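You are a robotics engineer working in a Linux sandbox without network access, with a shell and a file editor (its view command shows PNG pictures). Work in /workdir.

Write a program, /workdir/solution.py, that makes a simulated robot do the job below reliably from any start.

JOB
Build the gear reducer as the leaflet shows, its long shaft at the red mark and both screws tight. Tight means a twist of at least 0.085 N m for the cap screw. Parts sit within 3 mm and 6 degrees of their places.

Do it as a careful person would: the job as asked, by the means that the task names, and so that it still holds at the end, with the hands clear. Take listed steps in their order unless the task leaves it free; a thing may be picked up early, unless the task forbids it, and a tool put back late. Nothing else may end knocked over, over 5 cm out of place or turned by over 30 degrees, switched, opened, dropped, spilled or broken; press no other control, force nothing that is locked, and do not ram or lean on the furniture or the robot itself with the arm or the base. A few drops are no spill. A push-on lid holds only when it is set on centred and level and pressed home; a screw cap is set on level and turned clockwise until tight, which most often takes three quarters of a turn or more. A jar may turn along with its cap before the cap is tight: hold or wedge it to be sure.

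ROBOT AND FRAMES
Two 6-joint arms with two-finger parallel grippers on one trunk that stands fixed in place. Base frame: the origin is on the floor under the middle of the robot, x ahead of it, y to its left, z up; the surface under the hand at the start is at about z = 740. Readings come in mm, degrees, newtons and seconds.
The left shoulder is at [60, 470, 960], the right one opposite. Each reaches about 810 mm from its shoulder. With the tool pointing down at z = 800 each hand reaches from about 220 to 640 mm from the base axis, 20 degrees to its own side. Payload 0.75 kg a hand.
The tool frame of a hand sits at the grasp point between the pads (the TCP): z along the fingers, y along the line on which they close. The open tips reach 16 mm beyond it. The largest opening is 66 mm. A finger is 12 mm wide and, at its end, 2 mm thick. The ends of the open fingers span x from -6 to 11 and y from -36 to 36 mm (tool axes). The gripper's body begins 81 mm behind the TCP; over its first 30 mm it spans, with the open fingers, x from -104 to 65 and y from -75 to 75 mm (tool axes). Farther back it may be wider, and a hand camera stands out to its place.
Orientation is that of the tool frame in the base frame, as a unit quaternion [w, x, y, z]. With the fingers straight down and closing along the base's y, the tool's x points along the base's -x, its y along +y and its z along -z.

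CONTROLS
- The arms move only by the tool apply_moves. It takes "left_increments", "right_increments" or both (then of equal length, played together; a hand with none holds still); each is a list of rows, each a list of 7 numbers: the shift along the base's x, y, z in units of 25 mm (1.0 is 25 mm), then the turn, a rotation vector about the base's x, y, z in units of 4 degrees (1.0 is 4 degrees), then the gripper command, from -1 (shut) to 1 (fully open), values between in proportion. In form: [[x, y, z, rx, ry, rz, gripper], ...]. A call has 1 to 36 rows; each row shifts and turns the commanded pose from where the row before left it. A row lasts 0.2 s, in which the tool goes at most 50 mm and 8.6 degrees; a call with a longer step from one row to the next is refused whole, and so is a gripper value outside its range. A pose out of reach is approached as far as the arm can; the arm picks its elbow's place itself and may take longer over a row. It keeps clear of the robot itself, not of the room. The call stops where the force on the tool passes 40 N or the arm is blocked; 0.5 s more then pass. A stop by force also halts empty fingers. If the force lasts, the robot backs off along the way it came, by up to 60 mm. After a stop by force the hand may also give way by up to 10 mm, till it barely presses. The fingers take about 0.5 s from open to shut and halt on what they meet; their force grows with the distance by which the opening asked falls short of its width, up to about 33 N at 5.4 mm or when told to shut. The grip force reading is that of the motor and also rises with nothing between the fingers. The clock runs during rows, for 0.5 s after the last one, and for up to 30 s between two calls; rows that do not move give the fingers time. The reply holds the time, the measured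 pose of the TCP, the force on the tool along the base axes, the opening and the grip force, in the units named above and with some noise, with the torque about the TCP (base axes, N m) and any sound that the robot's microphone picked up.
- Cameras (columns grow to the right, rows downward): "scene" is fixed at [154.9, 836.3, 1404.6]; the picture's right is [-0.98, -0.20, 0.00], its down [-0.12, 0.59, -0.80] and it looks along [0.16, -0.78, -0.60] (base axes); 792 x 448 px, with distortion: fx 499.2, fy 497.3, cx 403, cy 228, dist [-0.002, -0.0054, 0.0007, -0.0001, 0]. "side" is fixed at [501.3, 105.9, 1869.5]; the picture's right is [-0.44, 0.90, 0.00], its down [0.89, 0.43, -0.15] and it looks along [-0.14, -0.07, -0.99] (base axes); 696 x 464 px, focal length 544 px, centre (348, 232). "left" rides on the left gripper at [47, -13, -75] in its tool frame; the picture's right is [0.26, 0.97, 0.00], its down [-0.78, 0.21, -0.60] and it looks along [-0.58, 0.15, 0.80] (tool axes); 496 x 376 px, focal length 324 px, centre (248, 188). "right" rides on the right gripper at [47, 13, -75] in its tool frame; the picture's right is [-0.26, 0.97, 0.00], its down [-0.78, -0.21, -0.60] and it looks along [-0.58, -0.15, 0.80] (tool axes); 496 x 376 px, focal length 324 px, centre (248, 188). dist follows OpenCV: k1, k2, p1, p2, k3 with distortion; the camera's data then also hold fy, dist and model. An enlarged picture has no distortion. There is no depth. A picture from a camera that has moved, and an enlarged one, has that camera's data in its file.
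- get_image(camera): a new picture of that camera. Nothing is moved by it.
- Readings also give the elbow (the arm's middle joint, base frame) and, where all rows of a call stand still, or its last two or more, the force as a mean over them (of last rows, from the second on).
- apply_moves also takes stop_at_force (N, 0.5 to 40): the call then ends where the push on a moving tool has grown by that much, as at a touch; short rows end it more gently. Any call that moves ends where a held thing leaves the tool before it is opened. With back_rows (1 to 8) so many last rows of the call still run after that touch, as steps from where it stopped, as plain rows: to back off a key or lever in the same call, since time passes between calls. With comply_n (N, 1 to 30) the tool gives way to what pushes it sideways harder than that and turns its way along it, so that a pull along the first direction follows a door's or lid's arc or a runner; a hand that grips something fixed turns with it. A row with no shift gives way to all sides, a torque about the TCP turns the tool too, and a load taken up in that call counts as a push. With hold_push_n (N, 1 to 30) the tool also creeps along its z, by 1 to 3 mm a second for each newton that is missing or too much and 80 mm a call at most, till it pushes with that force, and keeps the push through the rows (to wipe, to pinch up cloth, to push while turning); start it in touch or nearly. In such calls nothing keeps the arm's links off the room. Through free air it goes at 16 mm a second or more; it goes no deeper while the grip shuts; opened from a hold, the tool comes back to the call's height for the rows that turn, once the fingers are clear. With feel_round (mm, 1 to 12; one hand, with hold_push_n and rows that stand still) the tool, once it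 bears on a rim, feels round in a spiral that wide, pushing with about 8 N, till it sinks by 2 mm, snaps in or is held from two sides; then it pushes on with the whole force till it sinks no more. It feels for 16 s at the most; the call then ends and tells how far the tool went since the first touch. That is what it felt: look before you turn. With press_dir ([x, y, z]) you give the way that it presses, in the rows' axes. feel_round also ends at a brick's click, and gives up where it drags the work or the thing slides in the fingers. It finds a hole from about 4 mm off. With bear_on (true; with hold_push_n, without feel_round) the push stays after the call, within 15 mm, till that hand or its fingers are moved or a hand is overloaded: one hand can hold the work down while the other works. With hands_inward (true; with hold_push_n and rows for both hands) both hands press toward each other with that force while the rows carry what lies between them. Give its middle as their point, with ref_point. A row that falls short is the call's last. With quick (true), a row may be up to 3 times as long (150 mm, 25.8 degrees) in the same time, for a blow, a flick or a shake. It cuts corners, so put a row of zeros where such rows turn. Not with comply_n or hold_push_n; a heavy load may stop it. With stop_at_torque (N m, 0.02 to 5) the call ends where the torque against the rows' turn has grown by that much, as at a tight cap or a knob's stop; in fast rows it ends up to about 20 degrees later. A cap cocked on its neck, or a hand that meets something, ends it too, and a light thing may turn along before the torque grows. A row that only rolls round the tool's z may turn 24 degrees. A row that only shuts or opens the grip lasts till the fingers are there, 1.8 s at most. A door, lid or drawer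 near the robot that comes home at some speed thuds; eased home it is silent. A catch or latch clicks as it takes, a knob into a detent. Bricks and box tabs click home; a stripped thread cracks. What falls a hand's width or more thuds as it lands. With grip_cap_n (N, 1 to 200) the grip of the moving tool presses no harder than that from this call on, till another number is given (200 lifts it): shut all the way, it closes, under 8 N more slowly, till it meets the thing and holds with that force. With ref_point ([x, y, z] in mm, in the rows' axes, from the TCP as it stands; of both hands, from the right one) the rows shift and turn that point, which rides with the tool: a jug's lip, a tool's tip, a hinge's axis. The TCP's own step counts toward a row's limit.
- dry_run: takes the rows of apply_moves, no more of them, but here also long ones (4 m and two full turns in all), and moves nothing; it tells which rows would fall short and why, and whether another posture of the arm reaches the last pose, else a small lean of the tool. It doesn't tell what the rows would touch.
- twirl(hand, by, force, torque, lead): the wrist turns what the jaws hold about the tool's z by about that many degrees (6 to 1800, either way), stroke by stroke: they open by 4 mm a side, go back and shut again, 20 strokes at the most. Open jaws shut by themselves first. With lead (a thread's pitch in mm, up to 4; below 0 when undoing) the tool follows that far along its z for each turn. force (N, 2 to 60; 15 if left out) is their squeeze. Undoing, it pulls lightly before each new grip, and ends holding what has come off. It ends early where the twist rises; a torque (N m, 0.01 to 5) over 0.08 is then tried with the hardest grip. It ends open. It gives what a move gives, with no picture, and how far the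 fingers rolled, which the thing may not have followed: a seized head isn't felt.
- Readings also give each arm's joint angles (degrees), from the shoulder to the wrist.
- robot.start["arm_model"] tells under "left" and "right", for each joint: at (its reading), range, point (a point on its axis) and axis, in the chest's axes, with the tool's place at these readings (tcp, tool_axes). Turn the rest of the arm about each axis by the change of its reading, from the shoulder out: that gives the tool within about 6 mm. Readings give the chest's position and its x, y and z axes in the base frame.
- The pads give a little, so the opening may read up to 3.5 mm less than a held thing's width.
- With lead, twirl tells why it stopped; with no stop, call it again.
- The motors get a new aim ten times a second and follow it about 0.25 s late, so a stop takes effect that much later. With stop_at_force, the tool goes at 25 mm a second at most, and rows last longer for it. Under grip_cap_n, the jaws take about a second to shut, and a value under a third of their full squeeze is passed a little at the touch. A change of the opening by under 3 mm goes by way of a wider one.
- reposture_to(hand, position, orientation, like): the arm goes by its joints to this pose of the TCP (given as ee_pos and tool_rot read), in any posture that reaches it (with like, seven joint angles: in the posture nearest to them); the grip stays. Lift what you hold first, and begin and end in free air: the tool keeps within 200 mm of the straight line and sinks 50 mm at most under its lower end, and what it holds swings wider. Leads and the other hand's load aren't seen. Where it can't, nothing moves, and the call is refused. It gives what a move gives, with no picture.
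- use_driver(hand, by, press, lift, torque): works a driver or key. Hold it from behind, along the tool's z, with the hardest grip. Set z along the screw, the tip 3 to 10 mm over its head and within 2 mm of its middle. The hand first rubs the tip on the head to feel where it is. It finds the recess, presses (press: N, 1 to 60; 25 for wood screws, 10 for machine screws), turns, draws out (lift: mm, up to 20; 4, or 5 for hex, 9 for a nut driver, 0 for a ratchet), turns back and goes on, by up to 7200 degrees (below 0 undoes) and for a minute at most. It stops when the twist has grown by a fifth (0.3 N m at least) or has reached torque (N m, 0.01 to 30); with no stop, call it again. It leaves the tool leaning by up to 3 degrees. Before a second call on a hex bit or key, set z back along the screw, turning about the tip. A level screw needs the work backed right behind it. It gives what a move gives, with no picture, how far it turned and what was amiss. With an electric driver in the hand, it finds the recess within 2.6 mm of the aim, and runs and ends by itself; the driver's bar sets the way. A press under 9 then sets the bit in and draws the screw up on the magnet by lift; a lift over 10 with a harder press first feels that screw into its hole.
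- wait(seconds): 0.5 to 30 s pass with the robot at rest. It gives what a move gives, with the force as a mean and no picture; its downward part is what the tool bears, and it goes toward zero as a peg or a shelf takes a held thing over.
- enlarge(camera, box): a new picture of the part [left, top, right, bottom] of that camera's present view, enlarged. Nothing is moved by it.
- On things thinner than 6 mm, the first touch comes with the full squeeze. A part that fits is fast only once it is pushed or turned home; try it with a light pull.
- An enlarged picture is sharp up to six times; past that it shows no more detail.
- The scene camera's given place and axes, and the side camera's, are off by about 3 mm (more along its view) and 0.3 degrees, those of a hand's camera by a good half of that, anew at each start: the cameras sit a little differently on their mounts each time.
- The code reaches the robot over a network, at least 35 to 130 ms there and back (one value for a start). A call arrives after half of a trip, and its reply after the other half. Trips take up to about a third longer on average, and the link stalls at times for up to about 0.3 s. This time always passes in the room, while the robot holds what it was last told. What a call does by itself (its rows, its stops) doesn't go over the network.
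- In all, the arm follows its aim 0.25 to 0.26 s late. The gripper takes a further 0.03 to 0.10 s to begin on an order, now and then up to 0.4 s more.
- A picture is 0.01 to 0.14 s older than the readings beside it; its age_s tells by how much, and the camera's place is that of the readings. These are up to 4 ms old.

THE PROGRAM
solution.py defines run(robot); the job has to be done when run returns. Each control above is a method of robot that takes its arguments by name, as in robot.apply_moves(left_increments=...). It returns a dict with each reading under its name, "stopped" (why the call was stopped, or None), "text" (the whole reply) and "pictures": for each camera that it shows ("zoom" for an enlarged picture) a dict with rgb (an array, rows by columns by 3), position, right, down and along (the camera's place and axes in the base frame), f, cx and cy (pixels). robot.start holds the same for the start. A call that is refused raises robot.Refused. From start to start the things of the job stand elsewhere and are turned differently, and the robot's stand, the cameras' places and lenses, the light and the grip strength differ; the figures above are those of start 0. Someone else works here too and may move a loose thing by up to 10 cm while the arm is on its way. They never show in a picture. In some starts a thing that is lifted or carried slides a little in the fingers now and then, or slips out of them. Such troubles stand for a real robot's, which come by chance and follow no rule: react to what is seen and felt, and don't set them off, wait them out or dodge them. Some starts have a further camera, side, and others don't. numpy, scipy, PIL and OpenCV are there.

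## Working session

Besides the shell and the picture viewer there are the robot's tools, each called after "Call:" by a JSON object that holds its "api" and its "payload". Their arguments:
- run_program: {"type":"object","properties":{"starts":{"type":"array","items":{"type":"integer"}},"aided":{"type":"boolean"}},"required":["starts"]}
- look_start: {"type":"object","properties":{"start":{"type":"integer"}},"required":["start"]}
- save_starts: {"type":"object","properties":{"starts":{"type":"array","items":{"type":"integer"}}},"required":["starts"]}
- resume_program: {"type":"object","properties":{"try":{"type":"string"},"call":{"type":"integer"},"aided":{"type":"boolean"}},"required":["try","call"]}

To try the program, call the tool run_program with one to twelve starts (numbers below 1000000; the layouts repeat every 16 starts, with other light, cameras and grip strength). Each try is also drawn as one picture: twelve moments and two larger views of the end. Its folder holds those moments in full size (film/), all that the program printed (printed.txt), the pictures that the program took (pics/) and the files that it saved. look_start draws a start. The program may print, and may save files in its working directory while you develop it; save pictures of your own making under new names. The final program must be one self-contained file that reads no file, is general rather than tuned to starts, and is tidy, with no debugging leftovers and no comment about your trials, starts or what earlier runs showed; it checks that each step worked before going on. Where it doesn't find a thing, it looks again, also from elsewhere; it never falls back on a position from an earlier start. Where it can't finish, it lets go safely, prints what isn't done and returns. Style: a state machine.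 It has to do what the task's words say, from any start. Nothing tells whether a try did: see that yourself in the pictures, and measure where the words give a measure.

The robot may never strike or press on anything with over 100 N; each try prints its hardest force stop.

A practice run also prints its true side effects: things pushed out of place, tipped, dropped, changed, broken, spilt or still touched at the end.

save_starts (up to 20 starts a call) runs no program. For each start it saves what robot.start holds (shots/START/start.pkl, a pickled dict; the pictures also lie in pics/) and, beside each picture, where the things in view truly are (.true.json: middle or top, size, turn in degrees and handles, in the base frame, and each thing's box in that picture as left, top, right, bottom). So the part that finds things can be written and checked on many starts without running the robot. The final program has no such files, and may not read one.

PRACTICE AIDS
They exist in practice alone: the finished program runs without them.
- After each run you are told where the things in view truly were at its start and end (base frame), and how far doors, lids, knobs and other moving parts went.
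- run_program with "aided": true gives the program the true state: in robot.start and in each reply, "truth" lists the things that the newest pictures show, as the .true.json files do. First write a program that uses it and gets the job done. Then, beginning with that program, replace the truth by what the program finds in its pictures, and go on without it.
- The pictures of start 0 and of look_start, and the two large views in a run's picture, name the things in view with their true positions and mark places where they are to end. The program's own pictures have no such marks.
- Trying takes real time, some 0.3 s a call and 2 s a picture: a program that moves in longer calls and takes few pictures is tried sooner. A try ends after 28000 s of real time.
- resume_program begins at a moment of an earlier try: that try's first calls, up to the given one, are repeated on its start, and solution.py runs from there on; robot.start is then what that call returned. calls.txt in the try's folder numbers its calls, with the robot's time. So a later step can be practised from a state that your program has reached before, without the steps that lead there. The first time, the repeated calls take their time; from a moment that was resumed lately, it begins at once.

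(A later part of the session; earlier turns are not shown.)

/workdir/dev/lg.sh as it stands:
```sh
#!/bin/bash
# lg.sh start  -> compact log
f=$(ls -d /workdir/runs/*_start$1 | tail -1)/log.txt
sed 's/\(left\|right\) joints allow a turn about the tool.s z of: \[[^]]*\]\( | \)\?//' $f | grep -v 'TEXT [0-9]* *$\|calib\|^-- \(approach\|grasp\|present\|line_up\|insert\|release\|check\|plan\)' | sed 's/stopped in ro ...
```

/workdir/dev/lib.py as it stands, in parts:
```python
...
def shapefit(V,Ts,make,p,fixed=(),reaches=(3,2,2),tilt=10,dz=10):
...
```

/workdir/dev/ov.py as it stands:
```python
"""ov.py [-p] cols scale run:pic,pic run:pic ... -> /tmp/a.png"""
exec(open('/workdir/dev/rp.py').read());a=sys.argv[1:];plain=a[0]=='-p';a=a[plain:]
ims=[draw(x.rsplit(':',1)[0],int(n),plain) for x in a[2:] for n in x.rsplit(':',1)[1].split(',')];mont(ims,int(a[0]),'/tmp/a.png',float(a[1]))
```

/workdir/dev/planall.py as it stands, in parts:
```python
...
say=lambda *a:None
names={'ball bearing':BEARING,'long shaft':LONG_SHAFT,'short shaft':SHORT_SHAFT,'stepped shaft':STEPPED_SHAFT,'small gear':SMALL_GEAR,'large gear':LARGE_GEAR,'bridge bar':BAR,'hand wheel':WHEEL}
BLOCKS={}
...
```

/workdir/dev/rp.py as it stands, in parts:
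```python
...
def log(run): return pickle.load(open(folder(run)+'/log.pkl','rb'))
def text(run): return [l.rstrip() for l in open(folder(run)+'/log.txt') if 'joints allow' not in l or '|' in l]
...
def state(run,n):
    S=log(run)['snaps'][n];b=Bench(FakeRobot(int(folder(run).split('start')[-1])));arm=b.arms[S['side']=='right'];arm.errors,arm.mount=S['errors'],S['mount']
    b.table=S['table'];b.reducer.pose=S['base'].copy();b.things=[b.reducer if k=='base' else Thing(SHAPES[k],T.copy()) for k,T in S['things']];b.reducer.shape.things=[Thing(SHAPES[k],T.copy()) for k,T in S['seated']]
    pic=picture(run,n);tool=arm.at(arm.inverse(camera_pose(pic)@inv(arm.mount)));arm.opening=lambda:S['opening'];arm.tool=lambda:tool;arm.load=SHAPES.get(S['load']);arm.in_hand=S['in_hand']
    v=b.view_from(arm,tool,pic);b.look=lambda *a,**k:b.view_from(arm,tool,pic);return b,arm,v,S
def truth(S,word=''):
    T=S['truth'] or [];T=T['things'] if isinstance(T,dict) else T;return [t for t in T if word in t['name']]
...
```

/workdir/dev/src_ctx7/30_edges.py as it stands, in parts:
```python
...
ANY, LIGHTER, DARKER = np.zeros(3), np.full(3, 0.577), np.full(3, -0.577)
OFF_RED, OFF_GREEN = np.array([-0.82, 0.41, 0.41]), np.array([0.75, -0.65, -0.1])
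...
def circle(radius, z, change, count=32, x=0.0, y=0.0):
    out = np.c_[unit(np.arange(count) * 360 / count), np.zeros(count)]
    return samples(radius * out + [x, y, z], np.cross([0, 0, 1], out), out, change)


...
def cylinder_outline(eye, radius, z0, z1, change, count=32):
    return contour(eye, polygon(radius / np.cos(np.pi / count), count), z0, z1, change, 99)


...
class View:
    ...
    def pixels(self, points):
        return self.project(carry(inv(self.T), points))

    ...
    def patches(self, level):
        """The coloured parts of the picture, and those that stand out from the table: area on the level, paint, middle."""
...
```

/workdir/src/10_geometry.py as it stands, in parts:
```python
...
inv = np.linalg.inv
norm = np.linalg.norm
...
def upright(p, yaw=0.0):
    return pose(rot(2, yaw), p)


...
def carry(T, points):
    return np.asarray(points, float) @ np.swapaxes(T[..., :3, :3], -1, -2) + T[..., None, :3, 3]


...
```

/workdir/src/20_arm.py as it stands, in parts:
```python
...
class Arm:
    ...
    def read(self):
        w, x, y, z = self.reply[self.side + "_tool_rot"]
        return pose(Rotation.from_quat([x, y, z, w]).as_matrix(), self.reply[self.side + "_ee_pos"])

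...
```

```bash
cd /workdir; python3 dev/ov.py 2 1.0 144:949 155:467 156:589,591; for s in 144 155 156; do grep "hand wheel" runs/022_start$s/log.txt | grep inspect | cut -c1-220; done
```

```text
  inspect hand wheel 0.58 42 [0. -0.3 0. -0.9 -0.8 1.5] -0.0 [p893] [([535.0, -365.0, 751.0], 106.0, 0)]
  inspect hand wheel 0.71 51 [-9.6 -9.7 0.5 2. -1.6 1.1] 50.67 [p914] [([267.0, 53.0, 754.0], 156.0, 16)]
  inspect hand wheel 0.72 52 [6.1 1.2 0. 0.5 1.4 1.2] 51.1 [p917] [([267.0, 53.0, 754.0], 156.0, 16)]
  inspect hand wheel 0.68 49 [-0.1 -0.1 -0. -1. 0.9 -1.8] 0.0 [p443] [([469.0, -600.0, 751.0], -124.0, 0)]
  inspect hand wheel 0.68 49 [-0.1 -0.2 -0. 0.5 0.2 -0.8] 0.01 [p560] [([360.0, -485.0, 751.0], 17.0, 0)]
  inspect hand wheel 0.74 53 [-0.5 -1. -0. 0.8 3.1 0.9] 44.49 [p594] [([439.0, -78.0, 871.0], 61.0, 3)]
  inspect hand wheel 0.49 35 [0.6 4.8 0. -4.9 1.1 4. ] 44.41 [p634] [([441.0, -76.0, 869.0], 78.0, 23)]
  inspect hand wheel 0.47 34 [-1.1 0.5 -0. -0.9 0.1 0.8] 44.51 [p636] [([441.0, -76.0, 869.0], 78.0, 23)]
  inspect hand wheel 0.57 41 [-1.2 4. -0. -4.6 2. 2.9] 44.52 [p638] [([441.0, -76.0, 869.0], 78.0, 23)]
```

View /tmp/a.png

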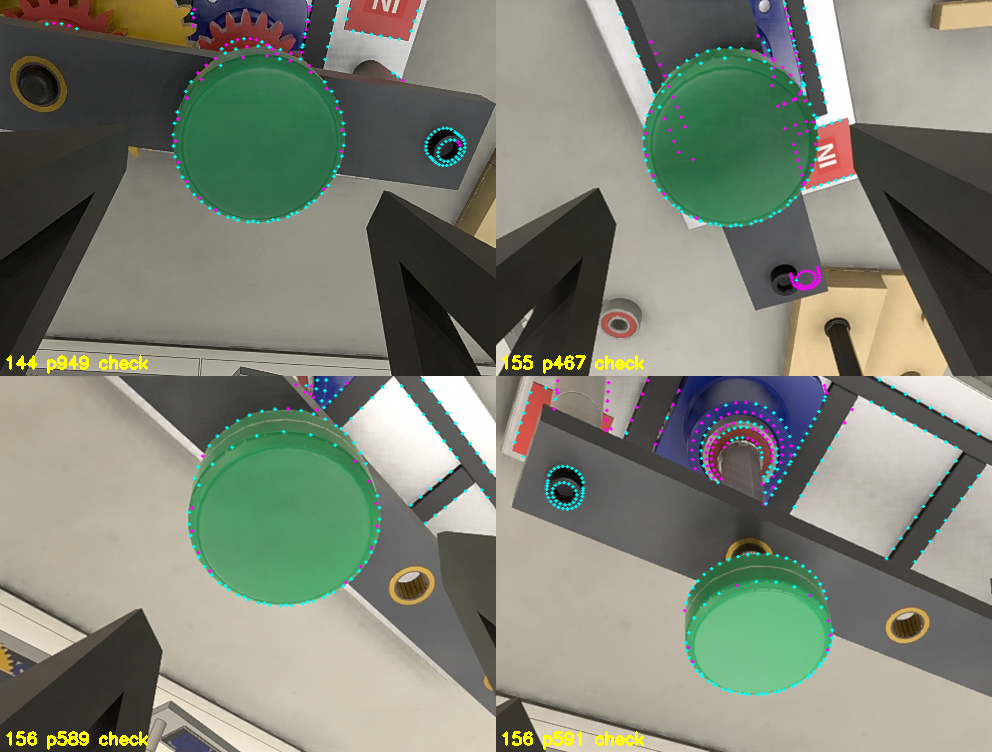

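```bash
cd /workdir; cat > /tmp/m.py <<'P'
exec(open('/workdir/dev/rp.py').read())
np.set_printoptions(suppress=True, precision=2, linewidth=250)
V=[];Ts=[];cases=[(144,949,108),(155,467,108),(156,589,120),(156,591,120),(144,893,0),(155,443,0),(156,560,0)]
for s,n,z in cases:
    b,arm,v,S=state(s,n);sh=S['shown'][0][1];T=sh[0][2].copy();lvl=(sh[1][2][2,3] if len(sh)>1 else b.table)+z
    eye=v.T[:3,3];top=carry(T,[[0,0,16]])[0];top=eye+(top-eye)*(lvl+16-eye[2])/(top[2]-eye[2]);print(s,n,T[2,3]-lvl)
    V.append(v);Ts.append(inv(v.T)@upright(top-[0,0,16]))
def make(p,eye):
    return np.vstack([cylinder_outline(eye,p['R'],p['z0'],p['z1'],OFF_GREEN,48),circle(p['r'],22,ANY,24)]),[]
for r in (19,18.5):
    p,T2=shapefit(V,Ts,make,dict(R=20.9,z0=10.5,z1=21,r=r),tilt=.5,dz=.3)
cv2.imwrite('/tmp/a.png',np.hstack([cv2.resize(V[k].rgb[20:330,130:420,::-1],None,fx=2,fy=2,interpolation=cv2.INTER_CUBIC) for k in (0,3)]))
P
python3 /tmp/m.py
```

```text
144 949 -0.8633134226842003
155 467 -1.0731848287435923
156 589 -1.9279968966371825
156 591 -1.4874633924601994
144 893 1.484081762202095
155 443 -1.7957688225152424
156 560 -0.8060356141975262
{'R': 20.86, 'z0': 10.35, 'z1': 20.7, 'r': 18.95} med 0.22
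{'R': 20.96, 'z0': 9.69, 'z1': 19.92, 'r': 18.56} med 0.21
```

View /tmp/a.png

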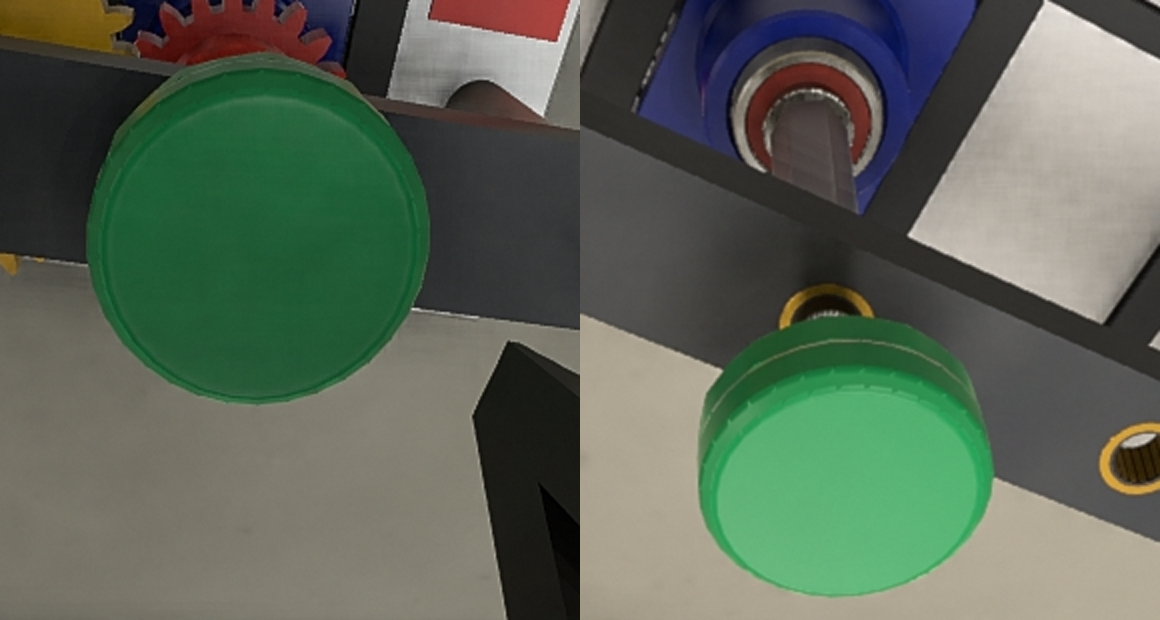

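```bash
cd /workdir; cat > /tmp/m.py <<'P'
exec(open('/workdir/dev/rp.py').read())
np.set_printoptions(suppress=True, precision=1, linewidth=250)
L=log(151);ims=[]
for n,S in L['snaps'].items():
    if 488<n<600 and S.get('shown') and S['shown'][0][0]=='search':
        t=truth(S,'short shaft')
        if t:
            b,arm,v,S=state(151,n);p=np.array(t[0]['centre']);px=v.pixels([p])[0]
            near=[(round(a),k,m.round()) for a,k,m in v.patches(b.table+12) if norm(m-px)<40 and a>60]
            print(n,t[0]['centre'],t[0]['yaw'],t[0]['tilt'],px,near, carry(inv(b.reducer.pose),[p]))
            im=v.rgb.copy();cv2.circle(im,tuple(px.astype(int)),30,(255,0,255),1);ims.append(im)
ims=ims[:4]
cv2.imwrite('/tmp/a.png',np.vstack([np.hstack(ims[:2]),np.hstack((ims*2)[2:4])])[:,:,::-1])
P
python3 /tmp/m.py; dev/lg.sh 151 | grep -B14 "slipped" | cut -c1-200
```

```text
495 [380.0, 74.0, 752.0] -26.0 101 [311.8 305.6] [(8347, 'odd', array([331., 331.]))] [[208.  130.8  12.6]]
497 [380.0, 74.0, 752.0] -26.0 101 [227.3 232.3] [] [[208.  130.8  12.6]]
499 [380.0, 74.0, 752.0] -26.0 101 [360.4 207.9] [(7068, 'odd', array([385., 237.]))] [[208.  130.8  12.6]]
501 [380.0, 74.0, 752.0] -26.0 101 [208.3 298.5] [(8277, 'odd', array([206., 322.]))] [[208.  130.8  12.6]]
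504 [380.0, 74.0, 752.0] -26.0 101 [ 79.8 165.1] [(392, 'odd', array([ 99., 152.]))] [[208.  130.8  12.6]]
506 [380.0, 74.0, 752.0] -26.0 101 [ 72.8 234.1] [] [[208.  130.8  12.6]]
510 [380.0, 74.0, 752.0] -26.0 101 [595.5 237.1] [] [[208.  130.8  12.6]]
515 [380.0, 74.0, 752.0] -26.0 101 [410.8 264.9] [(6844, 'odd', array([422., 291.]))] [[208.  130.8  12.6]]
517 [380.0, 74.0, 752.0] -26.0 101 [118.5 188.2] [] [[208.  130.8  12.6]]
520 [380.0, 74.0, 752.0] -26.0 101 [-132.4  130.8] [] [[208.  130.8  12.6]]
522 [380.0, 74.0, 752.0] -26.0 101 [ 8.3 50.7] [(231, 'odd', array([27., 17.]))] [[208.  130.8  12.6]]
526 [380.0, 74.0, 752.0] -26.0 101 [ 892.3 -229.8] [] [[208.  130.8  12.6]]
528 [380.0, 74.0, 752.0] -26.0 101 [828.7   9.8] [] [[208.  130.8  12.6]]
532 [380.0, 74.0, 752.0] -26.0 101 [-338.9   69.8] [] [[208.  130.8  12.6]]
534 [380.0, 74.0, 752.0] -26.0 101 [-135.2   19.5] [] [[208.  130.8  12.6]]
536 [380.0, 74.0, 752.0] -26.0 101 [153.6 286.1] [] [[208.  130.8  12.6]]
539 [380.0, 74.0, 752.0] -26.0 101 [569.9 247.2] [] [[208.  130.8  12.6]]
541 [380.0, 74.0, 752.0] -26.0 101 [458.6 254.1] [] [[208.  130.8  12.6]]
544 [380.0, 74.0, 752.0] -26.0 101 [ 937.1 -731. ] [] [[208.  130.8  12.6]]
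547 [380.0, 74.0, 752.0] -26.0 101 [-161.3  -89.5] [] [[208.  130.8  12.6]]
549 [380.0, 74.0, 752.0] -26.0 101 [112.7   7.9] [] [[208.  130.8  12.6]]
553 [380.0, 74.0, 752.0] -26.0 101 [335.7 286.9] [(2457, 'yellow', array([344., 258.])), (5068, 'odd', array([340., 268.]))] [[208.  130.8  12.6]]
556 [380.0, 74.0, 752.0] -26.0 101 [462.1 321.8] [(2525, 'yellow', array([465., 360.])), (3979, 'odd', array([453., 332.]))] [[208.  130.8  12.6]]
559 [380.0, 74.0, 752.0] -26.0 101 [561.6 -20.2] [] [[208.  130.8  12.6]]
564 [380.0, 74.0, 752.0] -26.0 101 [460.4 251.9] [] [[208.  130.8  12.6]]
566 [380.0, 74.0, 752.0] -26.0 101 [ 833.7 -369.1] [] [[208.  130.8  12.6]]
568 [380.0, 74.0, 752.0] -26.0 101 [288.2 375.9] [(171, 'yellow', array([304., 373.])), (1440, 'odd', array([292., 364.]))] [[208.  130.8  12.6]]
572 [380.0, 74.0, 752.0] -26.0 101 [-20.9 281. ] [] [[208.  130.8  12.6]]
575 [380.0, 74.0, 752.0] -26.0 101 [-162.2  -84.6] [] [[208.  130.8  12.6]]
577 [380.0, 74.0, 752.0] -26.0 101 [151.1 287.1] [] [[208.  130.8  12.6]]
580 [380.0, 74.0, 752.0] -26.0 101 [109.1   8.5] [] [[208.  130.8  12.6]]
582 [380.0, 74.0, 752.0] -26.0 101 [-254.4 -113.9] [] [[208.  130.8  12.6]]
586 [380.0, 74.0, 752.0] -26.0 101 [ 891.6 -224.6] [] [[208.  130.8  12.6]]
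588 [380.0, 74.0, 752.0] -26.0 101 [568.  -22.3] [] [[208.  130.8  12.6]]
591 [380.0, 74.0, 752.0] -26.0 101 [566.3 248.1] [] [[208.  130.8  12.6]]
593 [380.0, 74.0, 752.0] -26.0 101 [203.4 310.8] [(8323, 'odd', array([213., 333.]))] [[208.  130.8  12.6]]
595 [380.0, 74.0, 752.0] -26.0 101 [1023.5 -193.6] [] [[208.  130.8  12.6]]
599 [380.0, 74.0, 752.0] -26.0 101 [-346.2 -125.9] [] [[208.  130.8  12.6]]
   part bearing 1.0 108 [-60.8 0.6 41.6] -130.02 was [-60.4 0.9] -130.02 [p468]
  held 0.78 88 [0. -0.1 0.5 -0. 0.2 -0.1] 11.2 [p470]
  base 0.74 278 [0.3 -0.2 0.1 0.1 0.5 0.7] [p471]
   dip 0 16.0 [0. 0.] [-0. -0.2 0. 0.5 0. 18. ] [0.1 -0. 0. -0.7 0.9 12.4] [1.3 0.9 1.1]
   down [0.1 -0. 0. -0.8 0.7 4. ] [-0.2 1.1 1. ]
   down [0.1 -0. 0. -0.1 0.7 2.2] [-1. 0.1 10.9]
  held 0.71 77 [0. -0.2 0.9 -0.3 1. -0.7] 11.2 [p477]
  inserted [-0.1 -0. 0.9 1. 0.8 1.4]
  seated 0.7 271 | 0.72 87 [0.1 -0.1 2.8 0.8 0.2 0.7] | 0.78 93 [0.2 -0. 2.1 0.8 0.1 1.5] [p481] [([508.0, -193.0, 813.0], -119.0, 0)]
===== leg short shaft left 3.33 pitch 0.0 0.0 [444.2 110.7 745.4] [250. 0.]
  inspect short shaft 0.81 72 [-0.2 0. -0.8 -5.9 2.3 1.8] -55.77 [p484] [([440.0, 118.0, 786.0], -84.0, 0)]
  grasp [-0. 0.1 -0.1 -0.6 -0.8 -0.3] 11.1
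-- set_down l short shaft t 871.5 call 488
      TEXT 489 the held thing left the tool
!!!! Lost('the short shaft slipped from the fingers')
```

View /tmp/a.png

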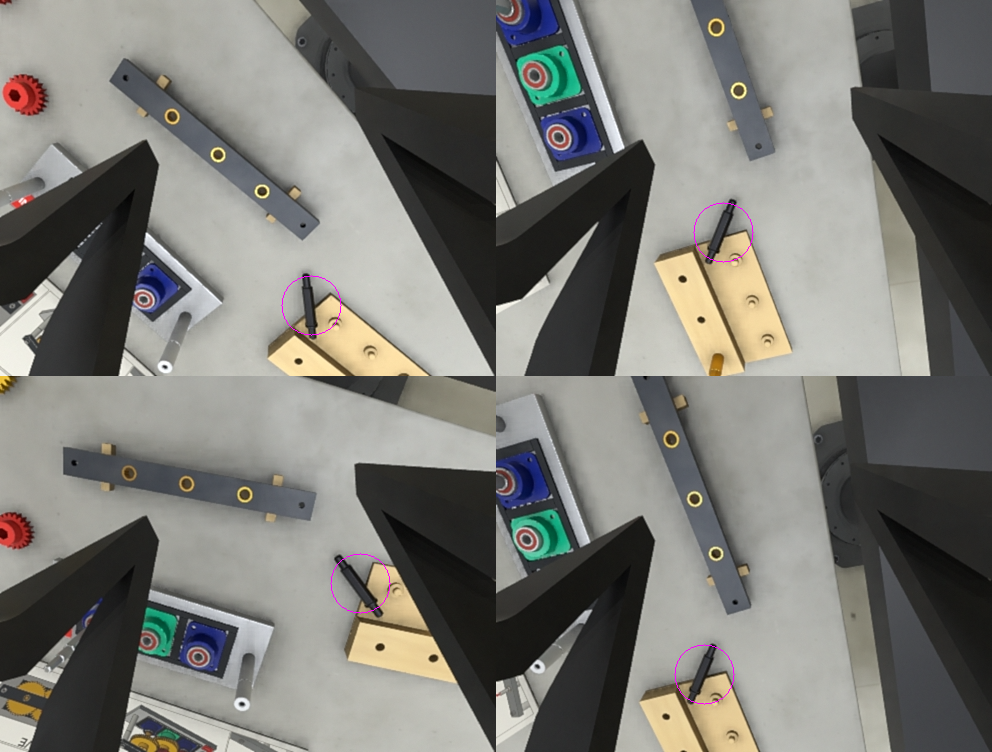

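```bash
cd /workdir; cat > /tmp/m.py <<'P'
exec(open('/workdir/dev/rp.py').read())
import re
np.set_printoptions(suppress=True, precision=2, linewidth=250)
R=[];H=[]
for s in (144,145,146,147,148,149,151,153,154,155,156,157):
    name=''
    for l in text(s):
        if l.startswith('-- insert'): name=' '.join(l.split()[3:-4]);first=True
        m=re.match(r'\s+dip (\d+) ([\d.]+) \[(.*?)\] \[(.*?)\] \[(.*?)\] \[(.*?)\]',l)
        if m:
            a,lev=int(m[1]),float(m[2]);b,c,F=(np.array(m[k].split(),float) for k in(4,5,6))
            if 'housing' in name: H.append((s,c[5],F[2]))
            elif c[5]<lev-1.5 and F[2]<2.5 and (a or first): R.append((b[5]-lev-(3 if a else 2.5),c[5]-(lev-4-a/5),a))
            first=False
R=np.array(R);print(len(R),R.mean(0),R.std(0))
for k in (R[:,2]==0,R[:,2]>0): print(k.sum(),np.polyfit(R[k,0],R[k,1],1),R[k].mean(0),R[k].std(0))
H=np.array(H);print(np.histogram(H[:,1],np.arange(-3,7,.5)))
P
python3 /tmp/m.py; for s in 144 145 146 147 148 149 151 153; do dev/lg.sh $s | awk '/===== leg/{n=$3" "$4} n~/housing/ && /inserted|seated/' | sed 's/|.*|/|/' | cut -c1-150 | head -8; done | head -64
```

```text
97 [0.08 0.25 1.09] [1.5  1.41 1.9 ]
54 [ 0.03 -0.26] [ 0.16 -0.26  0.  ] [1.07 1.28 0.  ]
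43 [0.12 0.89] [-0.02  0.88  2.47] [1.9  1.3  2.18]
(array([ 0,  0,  0,  0,  0,  0,  1,  9, 10,  8,  8,  5, 10, 19, 49, 81, 63, 26,  7]), array([-3. , -2.5, -2. , -1.5, -1. , -0.5,  0. ,  0.5,  1. ,  1.5,  2. ,  2.5,  3. ,  3.5,  4. ,  4.5,  5. ,  5.5,  6. ,  6.5]))
  inserted [-2.2 -0.3 1.4 -1.2 0.2 1.4]
  seated 0.98 116 | 0.82 87 [0. -0.1 -1.4 -0.4 0.4 0.6] [p127] [([399.0, 108.0, 765.0], -2.0, 0)]
  inserted [-0.4 -0.2 0.2 -0.2 -0.1 1.3]
  seated 0.93 99 | 0.82 101 [0.1 -0.3 0.2 0.5 0.1 0.4] [p157] [([397.0, 48.0, 764.0], 178.0, 0)]
  inserted [-0.6 -0.3 0.6 -0.8 -0.4 1. ]
  seated 0.92 78 | 0.8 67 [-0.1 0.3 -0.1 0.5 0.5 0.5] [p266] [([394.0, -13.0, 765.0], -2.0, 0)]
  inserted [0.1 -0.1 0.2 1.1 -0.3 1. ]
  seated 1.0 50 | 0.95 78 [0. -0.1 -1.7 -0.3 0. 0.3] [p306] [([564.0, -31.0, 765.0], 180.0, 0)]
  inserted [-0.1 -0. 0.1 1.2 0.1 1.5]
  seated 0.79 65 | 0.79 69 [-0.5 -0.3 -1.3 0.9 0.7 0.2] [p346] [([566.0, 29.0, 764.0], 0.0, 0)]
  inserted [-0.1 0.1 1. 0.4 -0.1 1.7]
  seated 0.87 182 | 0.8 81 [0.3 0.2 -1.3 -0.1 -1.6 0.1] [p369] [([565.0, 90.0, 765.0], 180.0, 0)]
  inserted [0.4 0.5 -0.1 -0.6 0.4 0.8]
  seated 0.89 64 | 0.85 102 [0.1 -0.1 0. -0. 0.3 0.6] [p106] [([448.0, 94.0, 765.0], 175.0, 0)]
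  inserted [-0.2 0.2 -0.1 1. -0.6 1.6]
  seated 0.88 99 | 0.91 118 [0.2 0.1 0. -0.3 0.5 0.4] [p129] [([443.0, 34.0, 764.0], -5.0, 0)]
  inserted [-0.1 0. 0.1 -1.2 0.5 0.5]
  seated 0.9 84 | 0.73 74 [-0.2 -0.5 -0.1 -0.3 0.1 0.5] [p169] [([437.0, -25.0, 765.0], -6.0, 0)]
  inserted [-0.1 -0. 0.1 1.1 -0.5 1. ]
  seated 1.0 49 | 0.91 86 [0.1 -0.1 -0.1 0.8 -0.3 0.4] [p97] [([537.0, 52.0, 765.0], -14.0, 0)]
  inserted [-0.2 0. -0.2 0.3 0.8 1.1]
  seated 0.88 80 | 0.79 67 [-0.3 0.2 -0.9 -0.8 0.8 1. ] [p120] [([522.0, -5.0, 764.0], -14.0, 0)]
  inserted [0. 0.4 0.8 0.1 -0.1 1.4]
  seated 0.66 140 | 0.84 81 [-0.1 -0.1 -0.8 0.4 -0.5 0.7] [p174] [([508.0, -64.0, 765.0], 166.0, 0)]
  inserted [0. -0. 0.2 0.1 -0.9 1. ]
  seated 0.97 96 | 0.81 95 [-0.6 -0.4 -0.5 0.1 -0.3 0. ] [p171] [([536.0, 123.0, 765.0], 19.0, 0)]
  inserted [-0.1 0.4 0.3 -0.4 -0.6 1.6]
  seated 0.86 85 | 0.81 71 [0.2 -0.5 -0.2 -0.4 0.2 0.7] [p306] [([555.0, 66.0, 764.0], 20.0, 0)]
  inserted [0.4 0.9 -0.3 -0.2 -0.6 1.2]
  seated 0.89 63 | 0.8 71 [0.3 -0.4 0.5 0. -0.6 0.3] [p453] [([576.0, 9.0, 765.0], -161.0, 0)]
  inserted [-0.4 -0.4 0.3 0.4 -0.3 1.1]
  seated 0.97 88 | 0.82 97 [-0.4 -0.4 -0.3 -0.1 0. 0.1] [p237] [([514.0, 94.0, 765.0], -165.0, 0)]
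  inserted [-0.4 0.3 -0.1 -0.4 -0.1 1.7]
  seated 0.84 76 | 0.89 87 [-0. -0.7 0.3 -0.2 -0.1 0.5] [p267] [([529.0, 35.0, 764.0], -165.0, 0)]
  inserted [-0.5 -0.2 0.4 -0.4 0.3 0.5]
  seated 0.98 104 | 0.92 97 [0.1 0. -0.3 -0.2 -0.2 0.8] [p143] [([507.0, -192.0, 765.0], -180.0, 0)]
  inserted [0.8 -0. -0.4 -0.6 1. 0.6]
  seated 0.89 98 | 0.85 89 [0.4 -0.5 0.1 -0.3 -0.1 0.4] [p214] [([507.0, -132.0, 764.0], 0.0, 0)]
  inserted [0.9 -0.1 0.3 -0.3 0.3 1. ]
  seated 0.82 69 | 0.84 81 [0. -0.3 -0.6 -0. 0. 0.6] [p275] [([507.0, -72.0, 765.0], 0.0, 0)]
  inserted [0.2 -0.3 -0. 0.1 -0.3 1.5]
  seated 0.99 83 | 0.87 95 [0.3 0. -0.1 -0.4 -0.3 0.6] [p127] [([427.0, -193.0, 765.0], -31.0, 0)]
  inserted [0.1 -0.3 -0.5 0.3 -0.6 0.6]
  seated 0.9 94 | 0.91 96 [0.3 -0.3 0.3 -0.4 -0.3 0.4] [p177] [([458.0, -141.0, 764.0], -31.0, 0)]
  inserted [0.2 -0.5 -0.6 0. 0.1 0.7]
  seated 0.83 50 | 0.98 81 [0.2 -0.4 0.3 -0.3 0.1 0.3] [p203] [([490.0, -90.0, 765.0], 149.0, 0)]
```

```bash
cd /workdir; cat > /tmp/m.py <<'P'
exec(open('/workdir/dev/rp.py').read())
import re,collections
np.set_printoptions(suppress=True, precision=1, linewidth=250)
B=collections.defaultdict(list);I=collections.defaultdict(list);S=collections.defaultdict(list)
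for s in (144,145,146,147,148,149,151,153,154,155,156,157):
    name=''
    for l in text(s):
        if l.startswith('-- insert'): name=' '.join(l.split()[3:-4])
        m=re.match(r'\s+dip (\d+) ([\d.]+) \[(.*?)\] \[(.*?)\] \[(.*?)\] \[(.*?)\]',l)
        if m:
            a,lev=int(m[1]),float(m[2]);b,c,F=(np.array(m[k].split(),float) for k in(4,5,6))
            if c[5]>lev-2.2: B[name,lev].append(round(c[5]-lev,1))
        m=re.match(r'\s+inserted \[(.*?)\]',l)
        if m: I[name].append(float(m[1].split()[5]))
        m=re.match(r'\s+seated .*?\|.*?\[(.*?)\] \|.*?\[(.*?)\]',l)
        if m: S[name].append(float(m[2].split()[5]))
for k,v in sorted(B.items()): print(k,len(v),np.percentile(v,[10,50,90]))
for k,v in sorted(I.items()): print('ins',k,len(v),np.percentile(v,[0,25,50,75,100]),'seen',np.percentile(S[k],[0,25,50,75,100]))
P
python3 /tmp/m.py
```

```text
('bearing', 5.65) 16 [-2.2  0.3  1.1]
('bearing', 8.75) 18 [-0.5  0.3  0.9]
('blue housing', 4.0) 239 [-0.5  0.7  1.7]
('bridge bar', 13.0) 3 [0.1 6.8 7.5]
('bridge bar', 30.0) 4 [-1.8 -0.8 -0. ]
('green housing', 4.0) 40 [0.  0.8 1.2]
('hand wheel', 16.0) 3 [-1.3  0.4  1.7]
('large gear', 9.0) 12 [-0.6  2.6  3.1]
('large gear', 23.5) 2 [-1.1 -1.1 -1.1]
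('large gear', 40.0) 5 [-0.1  0.5  0.6]
('large gear', 45.5) 2 [-1.5 -1.1 -0.8]
('long shaft', 16.0) 9 [-1.1  1.   1.4]
('screw', 19.5) 14 [-0.7  0.6  0.9]
('screw', 29.5) 8 [-1.2  0.2  2. ]
('short shaft', 16.0) 10 [-1.1  1.6  2.3]
('small gear', 23.5) 4 [-0.4 -0.4  0.1]
('small gear', 45.5) 2 [-0.2  0.   0.2]
('small gear', 62.0) 1 [-1.5 -1.5 -1.5]
('small gear', 79.0) 3 [-1.5 -1.1 -0.4]
('stepped shaft', 16.0) 6 [-1.6 -0.7  0.3]
ins bearing 25 [1.3 2.6 3.2 4.3 5.4] seen [-0.5  0.5  0.7  1.2  2. ]
ins blue housing 19 [0.2 0.9 1.  1.4 1.8] seen [0.  0.3 0.5 0.6 0.8]
ins bridge bar 6 [-0.3  0.8  1.1  1.3  1.9] seen [-0.2  0.4  1.5  1.9  4.4]
ins green housing 8 [0.6 1.  1.4 1.6 1.7] seen [0.2 0.4 0.4 0.6 1. ]
ins hand wheel 7 [-0.2  1.2  1.6  7.  12.6] seen [ 0.8  1.8 12.4 16.1 21.6]
ins large gear 7 [-1.9 -0.6 -0.1  0.3  2.1] seen [-13.2  -0.8   0.1   4.8  40.4]
ins long shaft 11 [1.1 1.4 1.9 2.  2.4] seen [-0.3  1.1  1.6  2.2  3.1]
ins screw 12 [0.3 1.7 2.5 3.8 5.9] seen [-2.1 -0.2  0.6  1.   5.8]
ins short shaft 6 [0.6 1.2 2.  3.1 4.1] seen [-0.4  1.1  1.8  2.4  5.1]
ins small gear 9 [-0.9  0.   0.1  0.8  1.2] seen [-2.3 -1.5 -0.7  0.3  2.4]
ins stepped shaft 6 [-2.7  1.1  1.4  1.7  1.9] seen [-1.2 -0.2  1.5  1.8  3.7]
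```

```bash
cd /workdir; for s in 144 145 154 155 156 157; do echo == $s; dev/lg.sh $s | awk '/===== leg/{n=$3" "$4} n~/bridge|wheel/ && /leg|dip|swung|down|pushed|inserted|seated|!!|part|base/' | sed 's/|.*|/|/; s/\[p[0-9]*\]//' | cut -c1-165 | head -34; done
```

```text
== 144
===== leg bridge bar left 0.68 pitch 0.0 180.0 [286.1 47.4 751.8] False
  base 0.79 50 [-0.7 0.4 -1.3 -3.5 -1.2 0.9] 
   part long shaft 0.64 55 [-59.3 -1.2 121.6] 5.52 was [-60.8 -1. ] -3.22 
   part short shaft 0.0 0 [0.8 0.2 105. ] -52.27 was [0.8 0.2] -22.27 
   part stepped shaft 0.59 33 [60.9 1. 105.2] -5.69 was [59.9 -1.7] -15.83 
  base 0.0 0 [0. 0. 0. 0. 0. 0.] 
   dip 0 30.0 [0. 0.] [0.1 -0. 0. -0.4 0.5 32.6] [-0.4 -0.2 0. 1. -1.6 30.1] [1.3 -0.5 4. ]
   dip 1 30.0 [-1.2 1.5] [0.1 0.1 0. -1.2 1.6 31.1] [-0.1 0.2 0.1 -1.6 1.4 25.5] [-2.4 2.8 -1.9]
   dip 0 13.0 [-1.2 1.5] [-0. 0.1 0. -0.9 0.8 17.3] [0. 0.2 -0. -1. 1. 10. ] [-0.6 0.3 -0.3]
   down [-0.2 0.1 -0. -0.6 0.6 3.8] [-0.1 0.4 1.6]
   down [-0.2 -0.1 -0.1 -0.3 0.3 1.1] [-0.1 0.1 1.7]
  inserted [-0.2 0. -0. -0.3 0.3 1.2]
  seated 0.0 0 | 0.86 88 [0.6 0.1 -0. -1. -0.7 0.8]  [([399.0, 46.0, 837.0], -93.0, 0)]
===== leg hand wheel right 3.49 pitch 5.0 20.0 [535.1 -370.3 739.8] [275. 50.]
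-- set_down r hand wheel t 1706.7 call 900
===== leg hand wheel left 0.45 pitch -5.0 260.0 [276.6 51.4 741. ] False
  base 0.85 93 [-0.1 0.1 0.2 -0.7 -0. -0.1] 
   part long shaft 0.79 33 [-59.9 0.4 123.2] 2.12 was [-59.3 -1.2] 5.52 
  base 0.9 74 [-0. -0.1 -0.1 0. -0.1 0.4] 
   dip 0 16.0 [0. 0.] [0.1 -0. -0.1 -0.2 -0.3 18.1] [-0.4 -0.1 0.1 0.2 -0.5 18. ] [-1. 0.7 11.4]
   swung 35.0 [-1.4 0.4 -0. -3.3 -0.9 13.5] None
   down [-0.2 0.1 -0.3 -2.5 -1. 13.1] [-8.1 6.9 6.2]
   down [0.3 0.3 -0.3 -1.6 -0.8 11.4] [-1. 0.7 10.2]
   down [0.1 0.2 -0.3 -1.2 -0.7 10. ] [-0.9 1.4 10.3]
   pushed [0.1 0.2 -0.3 -1.3 -0.8 9.5] [-0.7 1. 3.7]
   down [-0.4 -0.3 -0.2 -0.2 -0.6 5. ] [1.5 -2.6 4.9]
   down [-0.4 -0.3 -0.1 0.3 -0.7 2.7] [-3.7 3.8 10. ]
   down [-0.4 -0.3 -0.1 0.4 -0.6 2.6] [-2.8 4.2 12.3]
  inserted [3.9 -4.5 -0.1 0.9 0.2 1.6]
  seated 0.78 73 | 0.75 54 [-4.4 0.3 -0. 0. -1. 1.8]  [([399.0, 108.0, 859.0], -162.0, 0)]
== 145
===== leg bridge bar left 10.03 pitch 40.0 180.0 [399.5 -24.3 751.9] False
  base 0.74 56 [0.1 0.1 0.9 -1.9 -1.6 2.3] 
   part long shaft 0.0 0 [-60.7 -1.4 122. ] 89.83 was [-60.7 -1.4] 119.83 
   part short shaft 0.61 34 [-1.7 2.5 105.2] 123.87 was [-2.3 1.5] 111.18 
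   part stepped shaft 0.54 27 [59.7 2.7 104.9] -175.39 was [61. -0.6] 165.45 
-- set_down l bridge bar t 1550.1 call 882
===== leg bridge bar left 14.33 pitch 45.0 180.0 [399.7 226.3 739.9] False
  base 0.55 46 [0.1 -0.5 0.8 -5.5 1.3 -0.3] 
   part long shaft 0.0 0 [-60.7 -1.4 122. ] 89.83 was [-60.7 -1.4] 119.83 
   part short shaft 0.63 19 [-2.8 2. 105.4] 122.43 was [-1.7 2.5] 123.87 
   part stepped shaft 0.6 33 [62.2 1.7 106. ] 172.61 was [61. -0.6] 165.45 
  base 0.0 0 [0. 0. -0. 0. 0. 0.] 
   dip 0 30.0 [0. 0.] [0. 0.2 -0.2 -0.4 0.2 33.1] [-0.8 -0.2 -0.1 0.2 -1.5 29.7] [-0.4 0.4 1.6]
   dip 1 30.0 [-0.1 2. ] [0.2 0.2 -0.1 -1.5 1.7 30.7] [-0.9 -0.4 0.2 0.6 0.1 27.9] [3. -1.4 2.4]
   dip 2 30.0 [-1.9 2.4] [-0.3 -0. 0.1 -1.9 2.1 33.6] [-0.6 -0.4 -0.1 -1.1 0.9 28.8] [1. 0.5 2.5]
   dip 3 30.0 [1. 3.4] [0.2 -0. -0.1 0.1 3.1 28.7] [-0.3 -0. -0.1 0.8 2.6 25.6] [0. -0.3 -0.6]
   dip 0 13.0 [1. 3.4] [0. -0. -0.1 1.4 3.3 15.5] [-0.1 -0.1 -0.1 1.2 3.3 7.6] [2.4 -0.8 0.6]
   down [-0.2 -0.3 -0.2 1.3 2.9 1.3] [0.3 -0.9 1.1]
  inserted [0.2 -1.2 -0.2 1.6 2.4 0.9]
  seated 0.0 0 | 0.91 79 [0.8 -0.1 -0. 4.1 0.4 1.5]  [([565.0, 28.0, 837.0], -91.0, 0)]
  seated 0.78 53 | 0.94 119 [-1. 0.1 -0.1 -1.8 -0. -0.2]  [([565.0, 28.0, 837.0], -91.0, 0)]
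== 154
===== leg bridge bar left 0.49 pitch 0.0 0.0 [250.1 40.2 751.2] False
  base 0.76 56 [-0.1 0.1 -0.1 0.6 -0.3 -0.2] 
   part long shaft 0.89 40 [-59.9 -1. 122.9] -17.29 was [-60.1 0.1] -22.68 
  base 1.0 23 [-0. 0. 0.1 0. -0.5 -0.3] 
   dip 0 30.0 [0. 0.] [-0.3 0.1 0.2 -0.2 -1.7 34.9] [-0.3 -0.3 -0.2 0.8 -0.4 27.7] [-0.4 -0.9 1.8]
   dip 0 13.0 [0. 0.] [-0.4 -0.4 -0.1 1.3 -0.8 20.1] [-0.7 -0.8 -0.2 2.5 -2.7 19.8] [0.1 0.6 12.6]
   dip 1 13.0 [-1.7 1.8] [-0.3 -0.2 -0.1 -1.3 1.1 18.3] [-0.3 -0.3 0.1 -1.1 1.2 11.4] [1.1 -1.3 1.6]
   dip 2 13.0 [-0.7 0.8] [0.4 0.3 -0. -1. 0.5 13.4] [-0.1 0.1 -0. -0.9 0.8 10.7] [4.5 -4.7 -1.9]
   down [-0.2 -0.1 -0.1 0.4 0.4 3.2] [0.5 -0.1 -1.3]
   down [-0. -0.1 -0.2 0.2 0.5 1.6] [0.7 0.4 7.6]
  inserted [0.2 -1.1 -0.2 0.4 0.4 1.3]
  seated 1.0 24 | 0.78 79 [-3.3 0.2 0.1 0.3 -0.8 1.8]  [([436.0, 83.0, 837.0], -82.0, 0)]
===== leg hand wheel right 3.41 pitch 0.0 0.0 [365.1 -440. 739.2] [275. 25.]
-- set_down r hand wheel t 1044.1 call 548
===== leg hand wheel left 0.1 pitch 0.0 230.0 [276.4 24.7 739.2] False
  base 0.6 61 [0.2 -0.1 1.4 0. 0.4 -0.2] 
   part long shaft 0.0 0 [-59.9 -1. 122. ] -47.29 was [-59.9 -1. ] -17.29 
  base 0.61 66 [0.1 0. -0. 0.1 0.6 -0.3] 
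   dip 0 16.0 [0. 0.] [-0. -0. 0.1 0.2 -0.3 18.9] [-0.3 -0.4 0.1 0.9 0.1 13.4] [2.2 -1.5 4. ]
   down [-0.8 -1. 0.4 2. -0.7 12.8] [1.3 -0.7 15.4]
   down [-0.6 -0.7 0.4 1.6 -0.2 11.1] [4. -3. 4.4]
   down [-0.6 -0.8 0.4 1.7 -0.4 9.3] [-1.2 2.5 8.9]
   down [-0.5 -0.7 0.4 1.7 -0.3 7.8] [-4. 4.9 8.6]
   down [-0.2 -0.3 0.4 0.9 0.1 1.4] [-0.1 2.6 4.5]
  inserted [-0.6 -0.9 0.4 1.1 0. 1.4]
  seated 0.68 63 | 0.72 52 [-3.3 1.4 0. -0.9 -0.4 1.3]  [([423.0, 143.0, 859.0], -137.0, 0)]
== 155
===== leg bridge bar right 0.61 pitch 0.0 0.0 [269.8 -148.4 751.2] False
  base 0.87 79 [0.3 0.1 0.2 -0.1 -0.7 -0.2] 
   part long shaft 0.63 44 [-59.6 0.6 122.3] -27.14 was [-59.7 0.8] -25.88 
  base 0.96 22 [-0. -0. 0.1 -0.2 0.2 -0.1] 
   dip 0 30.0 [0. 0.] [-0.3 -0. -0. -0.6 -1.1 32.5] [0.1 -0.2 -0.1 -0. 0.3 25.1] [-1.9 -1.3 -1. ]
   dip 0 13.0 [0. 0.] [0.1 -0.2 -0.1 -0.1 -0.2 15.9] [0.1 -0.2 -0.1 0.8 0.4 10. ] [1.4 1.1 1. ]
   down [0.1 -0.2 -0.3 0.6 0.3 2. ] [0.9 -0.5 -0.4]
  inserted [0.2 -0.4 -0.3 0.6 0.3 1.9]
  seated 0.92 47 | 0.89 86 [0.3 0.3 0.2 -1.4 0.8 1.9]  [([416.0, -136.0, 837.0], -90.0, 0)]
===== leg hand wheel right 0.12 pitch 0.0 340.0 [468.1 -601.5 739.2] False
  base 0.73 155 [-0. 0. -1.1 0.9 -0.6 -0.3] 
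   part long shaft 0.75 40 [-60.5 1.2 122.4] -27.24 was [-59.6 0.6] -27.14 
  base 0.74 78 [-0.3 -0.1 0.5 -0.1 0.4 0.2] 
   dip 0 16.0 [0. 0.] [0. -0. 0.1 0.2 -0.3 19.2] [0.4 -0.2 -0. 0.7 0.8 14.3] [1.1 1.4 1.8]
   swung 35.0 [0.4 0.7 -0. -0.9 0.4 7.1] None
   down [0.1 -0. -0.1 -0.4 0.3 0.2] [-3.1 -2.5 15.3]
  inserted [0.6 -0.6 -0.1 -0.1 0.6 -0.2]
  seated 0.42 38 | 0.81 58 [-0.6 -1.4 0. 0.4 0.7 0.8]  [([408.0, -79.0, 859.0], -19.0, 0)]
== 156
===== leg bridge bar right 1.0 pitch 10.0 0.0 [291.9 -57.9 751. ] False
  base 0.86 91 [0.3 0.1 -0.1 0.6 -0. 0.1] 
   part long shaft 0.72 71 [-59.5 0.8 122.7] 153.62 was [-60.1 0.6] 151.92 
  base 1.0 27 [-0. 0. -0.2 -0.8 1.1 -0.2] 
   dip 0 30.0 [0. 0.] [-0.2 0. 0. -0. -0.3 32.2] [0.1 0.1 -0.1 -0.3 0.1 25.6] [-0.9 -1.2 -0.8]
   dip 0 13.0 [0. 0.] [0.1 -0. -0.2 0.2 0.1 16.3] [-0.1 0.1 -0.3 0. -0.2 6.8] [1.4 1.3 -0.4]
   down [0.1 -0. -0.2 0.4 0. -0.3] [1.8 0.7 6.6]
  inserted [-0.1 -0.4 -0.2 0.5 -0. -0.3]
  seated 1.0 29 | 0.82 83 [0.4 -0.1 0.1 0. 0.7 -0.1]  [([455.0, -18.0, 837.0], -106.0, 0)]
===== leg hand wheel right 0.15 pitch 0.0 0.0 [362. -487.5 739. ] False
  base 0.72 98 [-0.3 0.5 -1.5 0.9 -2.8 -0.7] 
   part long shaft 0.74 35 [-60.1 -1. 122.2] 148.94 was [-59.5 0.8] 153.62 
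  base 0.74 74 [0.3 -0.1 1.1 -2. 1.5 -0.4] 
   dip 0 16.0 [0. 0.] [0.4 -0.4 -0. 1.6 1. 20.4] [0.4 -0.2 0. 0.4 1.7 13. ] [-1. -1.7 3.4]
   down [0.7 -0.5 0. 1.5 2.4 12.1] [3.2 1.8 11.5]
   down [0.8 -0.3 0.5 1.8 2.8 12.1] [3.9 4.3 6.6]
   pushed [0.9 -0.4 0.5 1.5 3. 11.9] [4.3 3.6 6.1]
   down [0.7 -0.4 0.3 0.4 2. 12.4] [2.5 2.7 3.5]
  inserted [0.3 -0.5 0.3 0.4 1.9 12.5]
  seated 0.97 38 | 0.81 58 [-0.8 -0.5 0. 1.6 -0. 13. ]  [([439.0, -78.0, 871.0], 61.0, 3)]
  seated 0.65 164 | 0.9 65 [0.4 0.8 0. 0.4 -2.4 12.4]  [([439.0, -78.0, 871.0], 61.0, 3)]
!!!! Setback("the hand wheel doesn't sit in its place")
===== leg hand wheel right 2.02 pitch 0.0 0.0 [441.7 -80.8 856.5] False
  base 0.88 200 [0. 0.2 0.2 -0.1 0.8 0.2] 
   part long shaft 0.71 36 [-58.9 -1.1 122.5] 148.93 was [-60.1 -1. ] 148.94 
  base 0.75 80 [0.1 0. -0.2 -0.2 -0.5 -0.1] 
   dip 0 16.0 [0. 0.] [0.2 0. 0. 0.2 1.3 19.7] [0.1 -0.3 0.2 0.7 -0.3 13. ] [-2.3 -2.2 0.5]
   down [0.3 -0.2 0.1 0.4 1. 12. ] [-1.7 -2.7 10.2]
   down [0.8 -0.5 0.1 1.4 1.6 11.3] [4.9 4.2 4.3]
   pushed [1. -0.7 0.1 1.5 1.7 11.3] [3.1 3.1 7. ]
   down [0.5 -0.8 0.3 1.5 1.9 12.2] [2.5 3.5 5.1]
  inserted [-3.9 3.6 0.3 0.2 0.6 12.6]
  seated 0.97 33 | 0.47 34 [0.3 8.6 -0. -3.5 1.1 17.4]  [([441.0, -76.0, 869.0], 78.0, 23)]
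  seated 0.64 163 | 0.29 21 [-3.8 4.9 0. -6.3 0.2 17.9]  [([441.0, -76.0, 869.0], 78.0, 23)]
== 157
===== leg bridge bar left 0.54 pitch 0.0 0.0 [266.6 17.7 751.3] False
!!!! Lost('the bridge bar slipped from the fingers')
===== leg bridge bar left 0.54 pitch 0.0 0.0 [269.2 15.6 751.3] False
  base 0.87 66 [-0.2 0. -0. 0.8 0.3 0.7] 
   part long shaft 0.87 47 [-60.6 -1.2 122.9] -11.8 was [-60.6 -0. ] -14.29 
  base 1.0 19 [0. -0. 0.2 -0.1 -0.8 0.2] 
   dip 0 30.0 [0. 0.] [-0.2 -0.2 -0.1 2. -0.3 32.9] [0.1 -0. -0.3 -0.7 1. 23.6] [-3.1 3.6 1.7]
   dip 0 13.0 [0. 0.] [-0.5 -0.4 -0.2 0.9 -1.1 21. ] [-1.3 -1. -0.3 2.6 -3.6 20.7] [0.3 -0.5 16.2]
   dip 1 13.0 [-1.7 2.4] [0.2 -0.1 0.2 -2.4 4.1 15.2] [0. 0.1 0. -1.8 3.2 8.8] [-3.1 4.5 0.4]
   down [-0.6 -0.3 0.2 -1.1 1.9 0.5] [-0.3 0.4 5.9]
  inserted [-0.1 -0.9 -0. -1.1 2. 0.8]
  seated 1.0 35 | 0.69 70 [0.6 1.3 -0.4 -2.7 -0.1 4.4]  [([404.0, 65.0, 837.0], -94.0, 0)]
===== leg hand wheel left 4.99 pitch 30.0 320.0 [555.4 22. 739.3] False
  base 0.66 128 [-0.3 0.3 -2.1 3.6 -6. 1.7] 
   part long shaft 1.0 13 [-61. 0.7 122.2] -8.46 was [-60.6 -1.2] -11.8 
  base 0.98 45 [-0.1 -0. -0.8 -0. 2.9 0.1] 
   dip 0 16.0 [0. 0.] [0. 0.2 -0.3 -0.1 -0.5 18. ] [-0.4 -0.3 -0.1 0.9 -1.8 16.4] [-0.5 1.2 7.1]
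   swung 35.0 [0.8 -1.3 0. 2.5 0.9 14.7] None
   swung -70.0 [-1.6 1.1 -0. -0.8 0.5 3. ] None
   down [-0.7 -0.5 0.1 2.6 -1.3 1.2] [-10.3 10.7 13.6]
  inserted [-1.6 -1.4 0.2 2.7 -1.5 1.6]
  seated 1.0 21 | 0.83 60 [-1.2 -2.2 0. 1.8 0.1 1.9]  [([402.0, 123.0, 859.0], -174.0, 0)]
```

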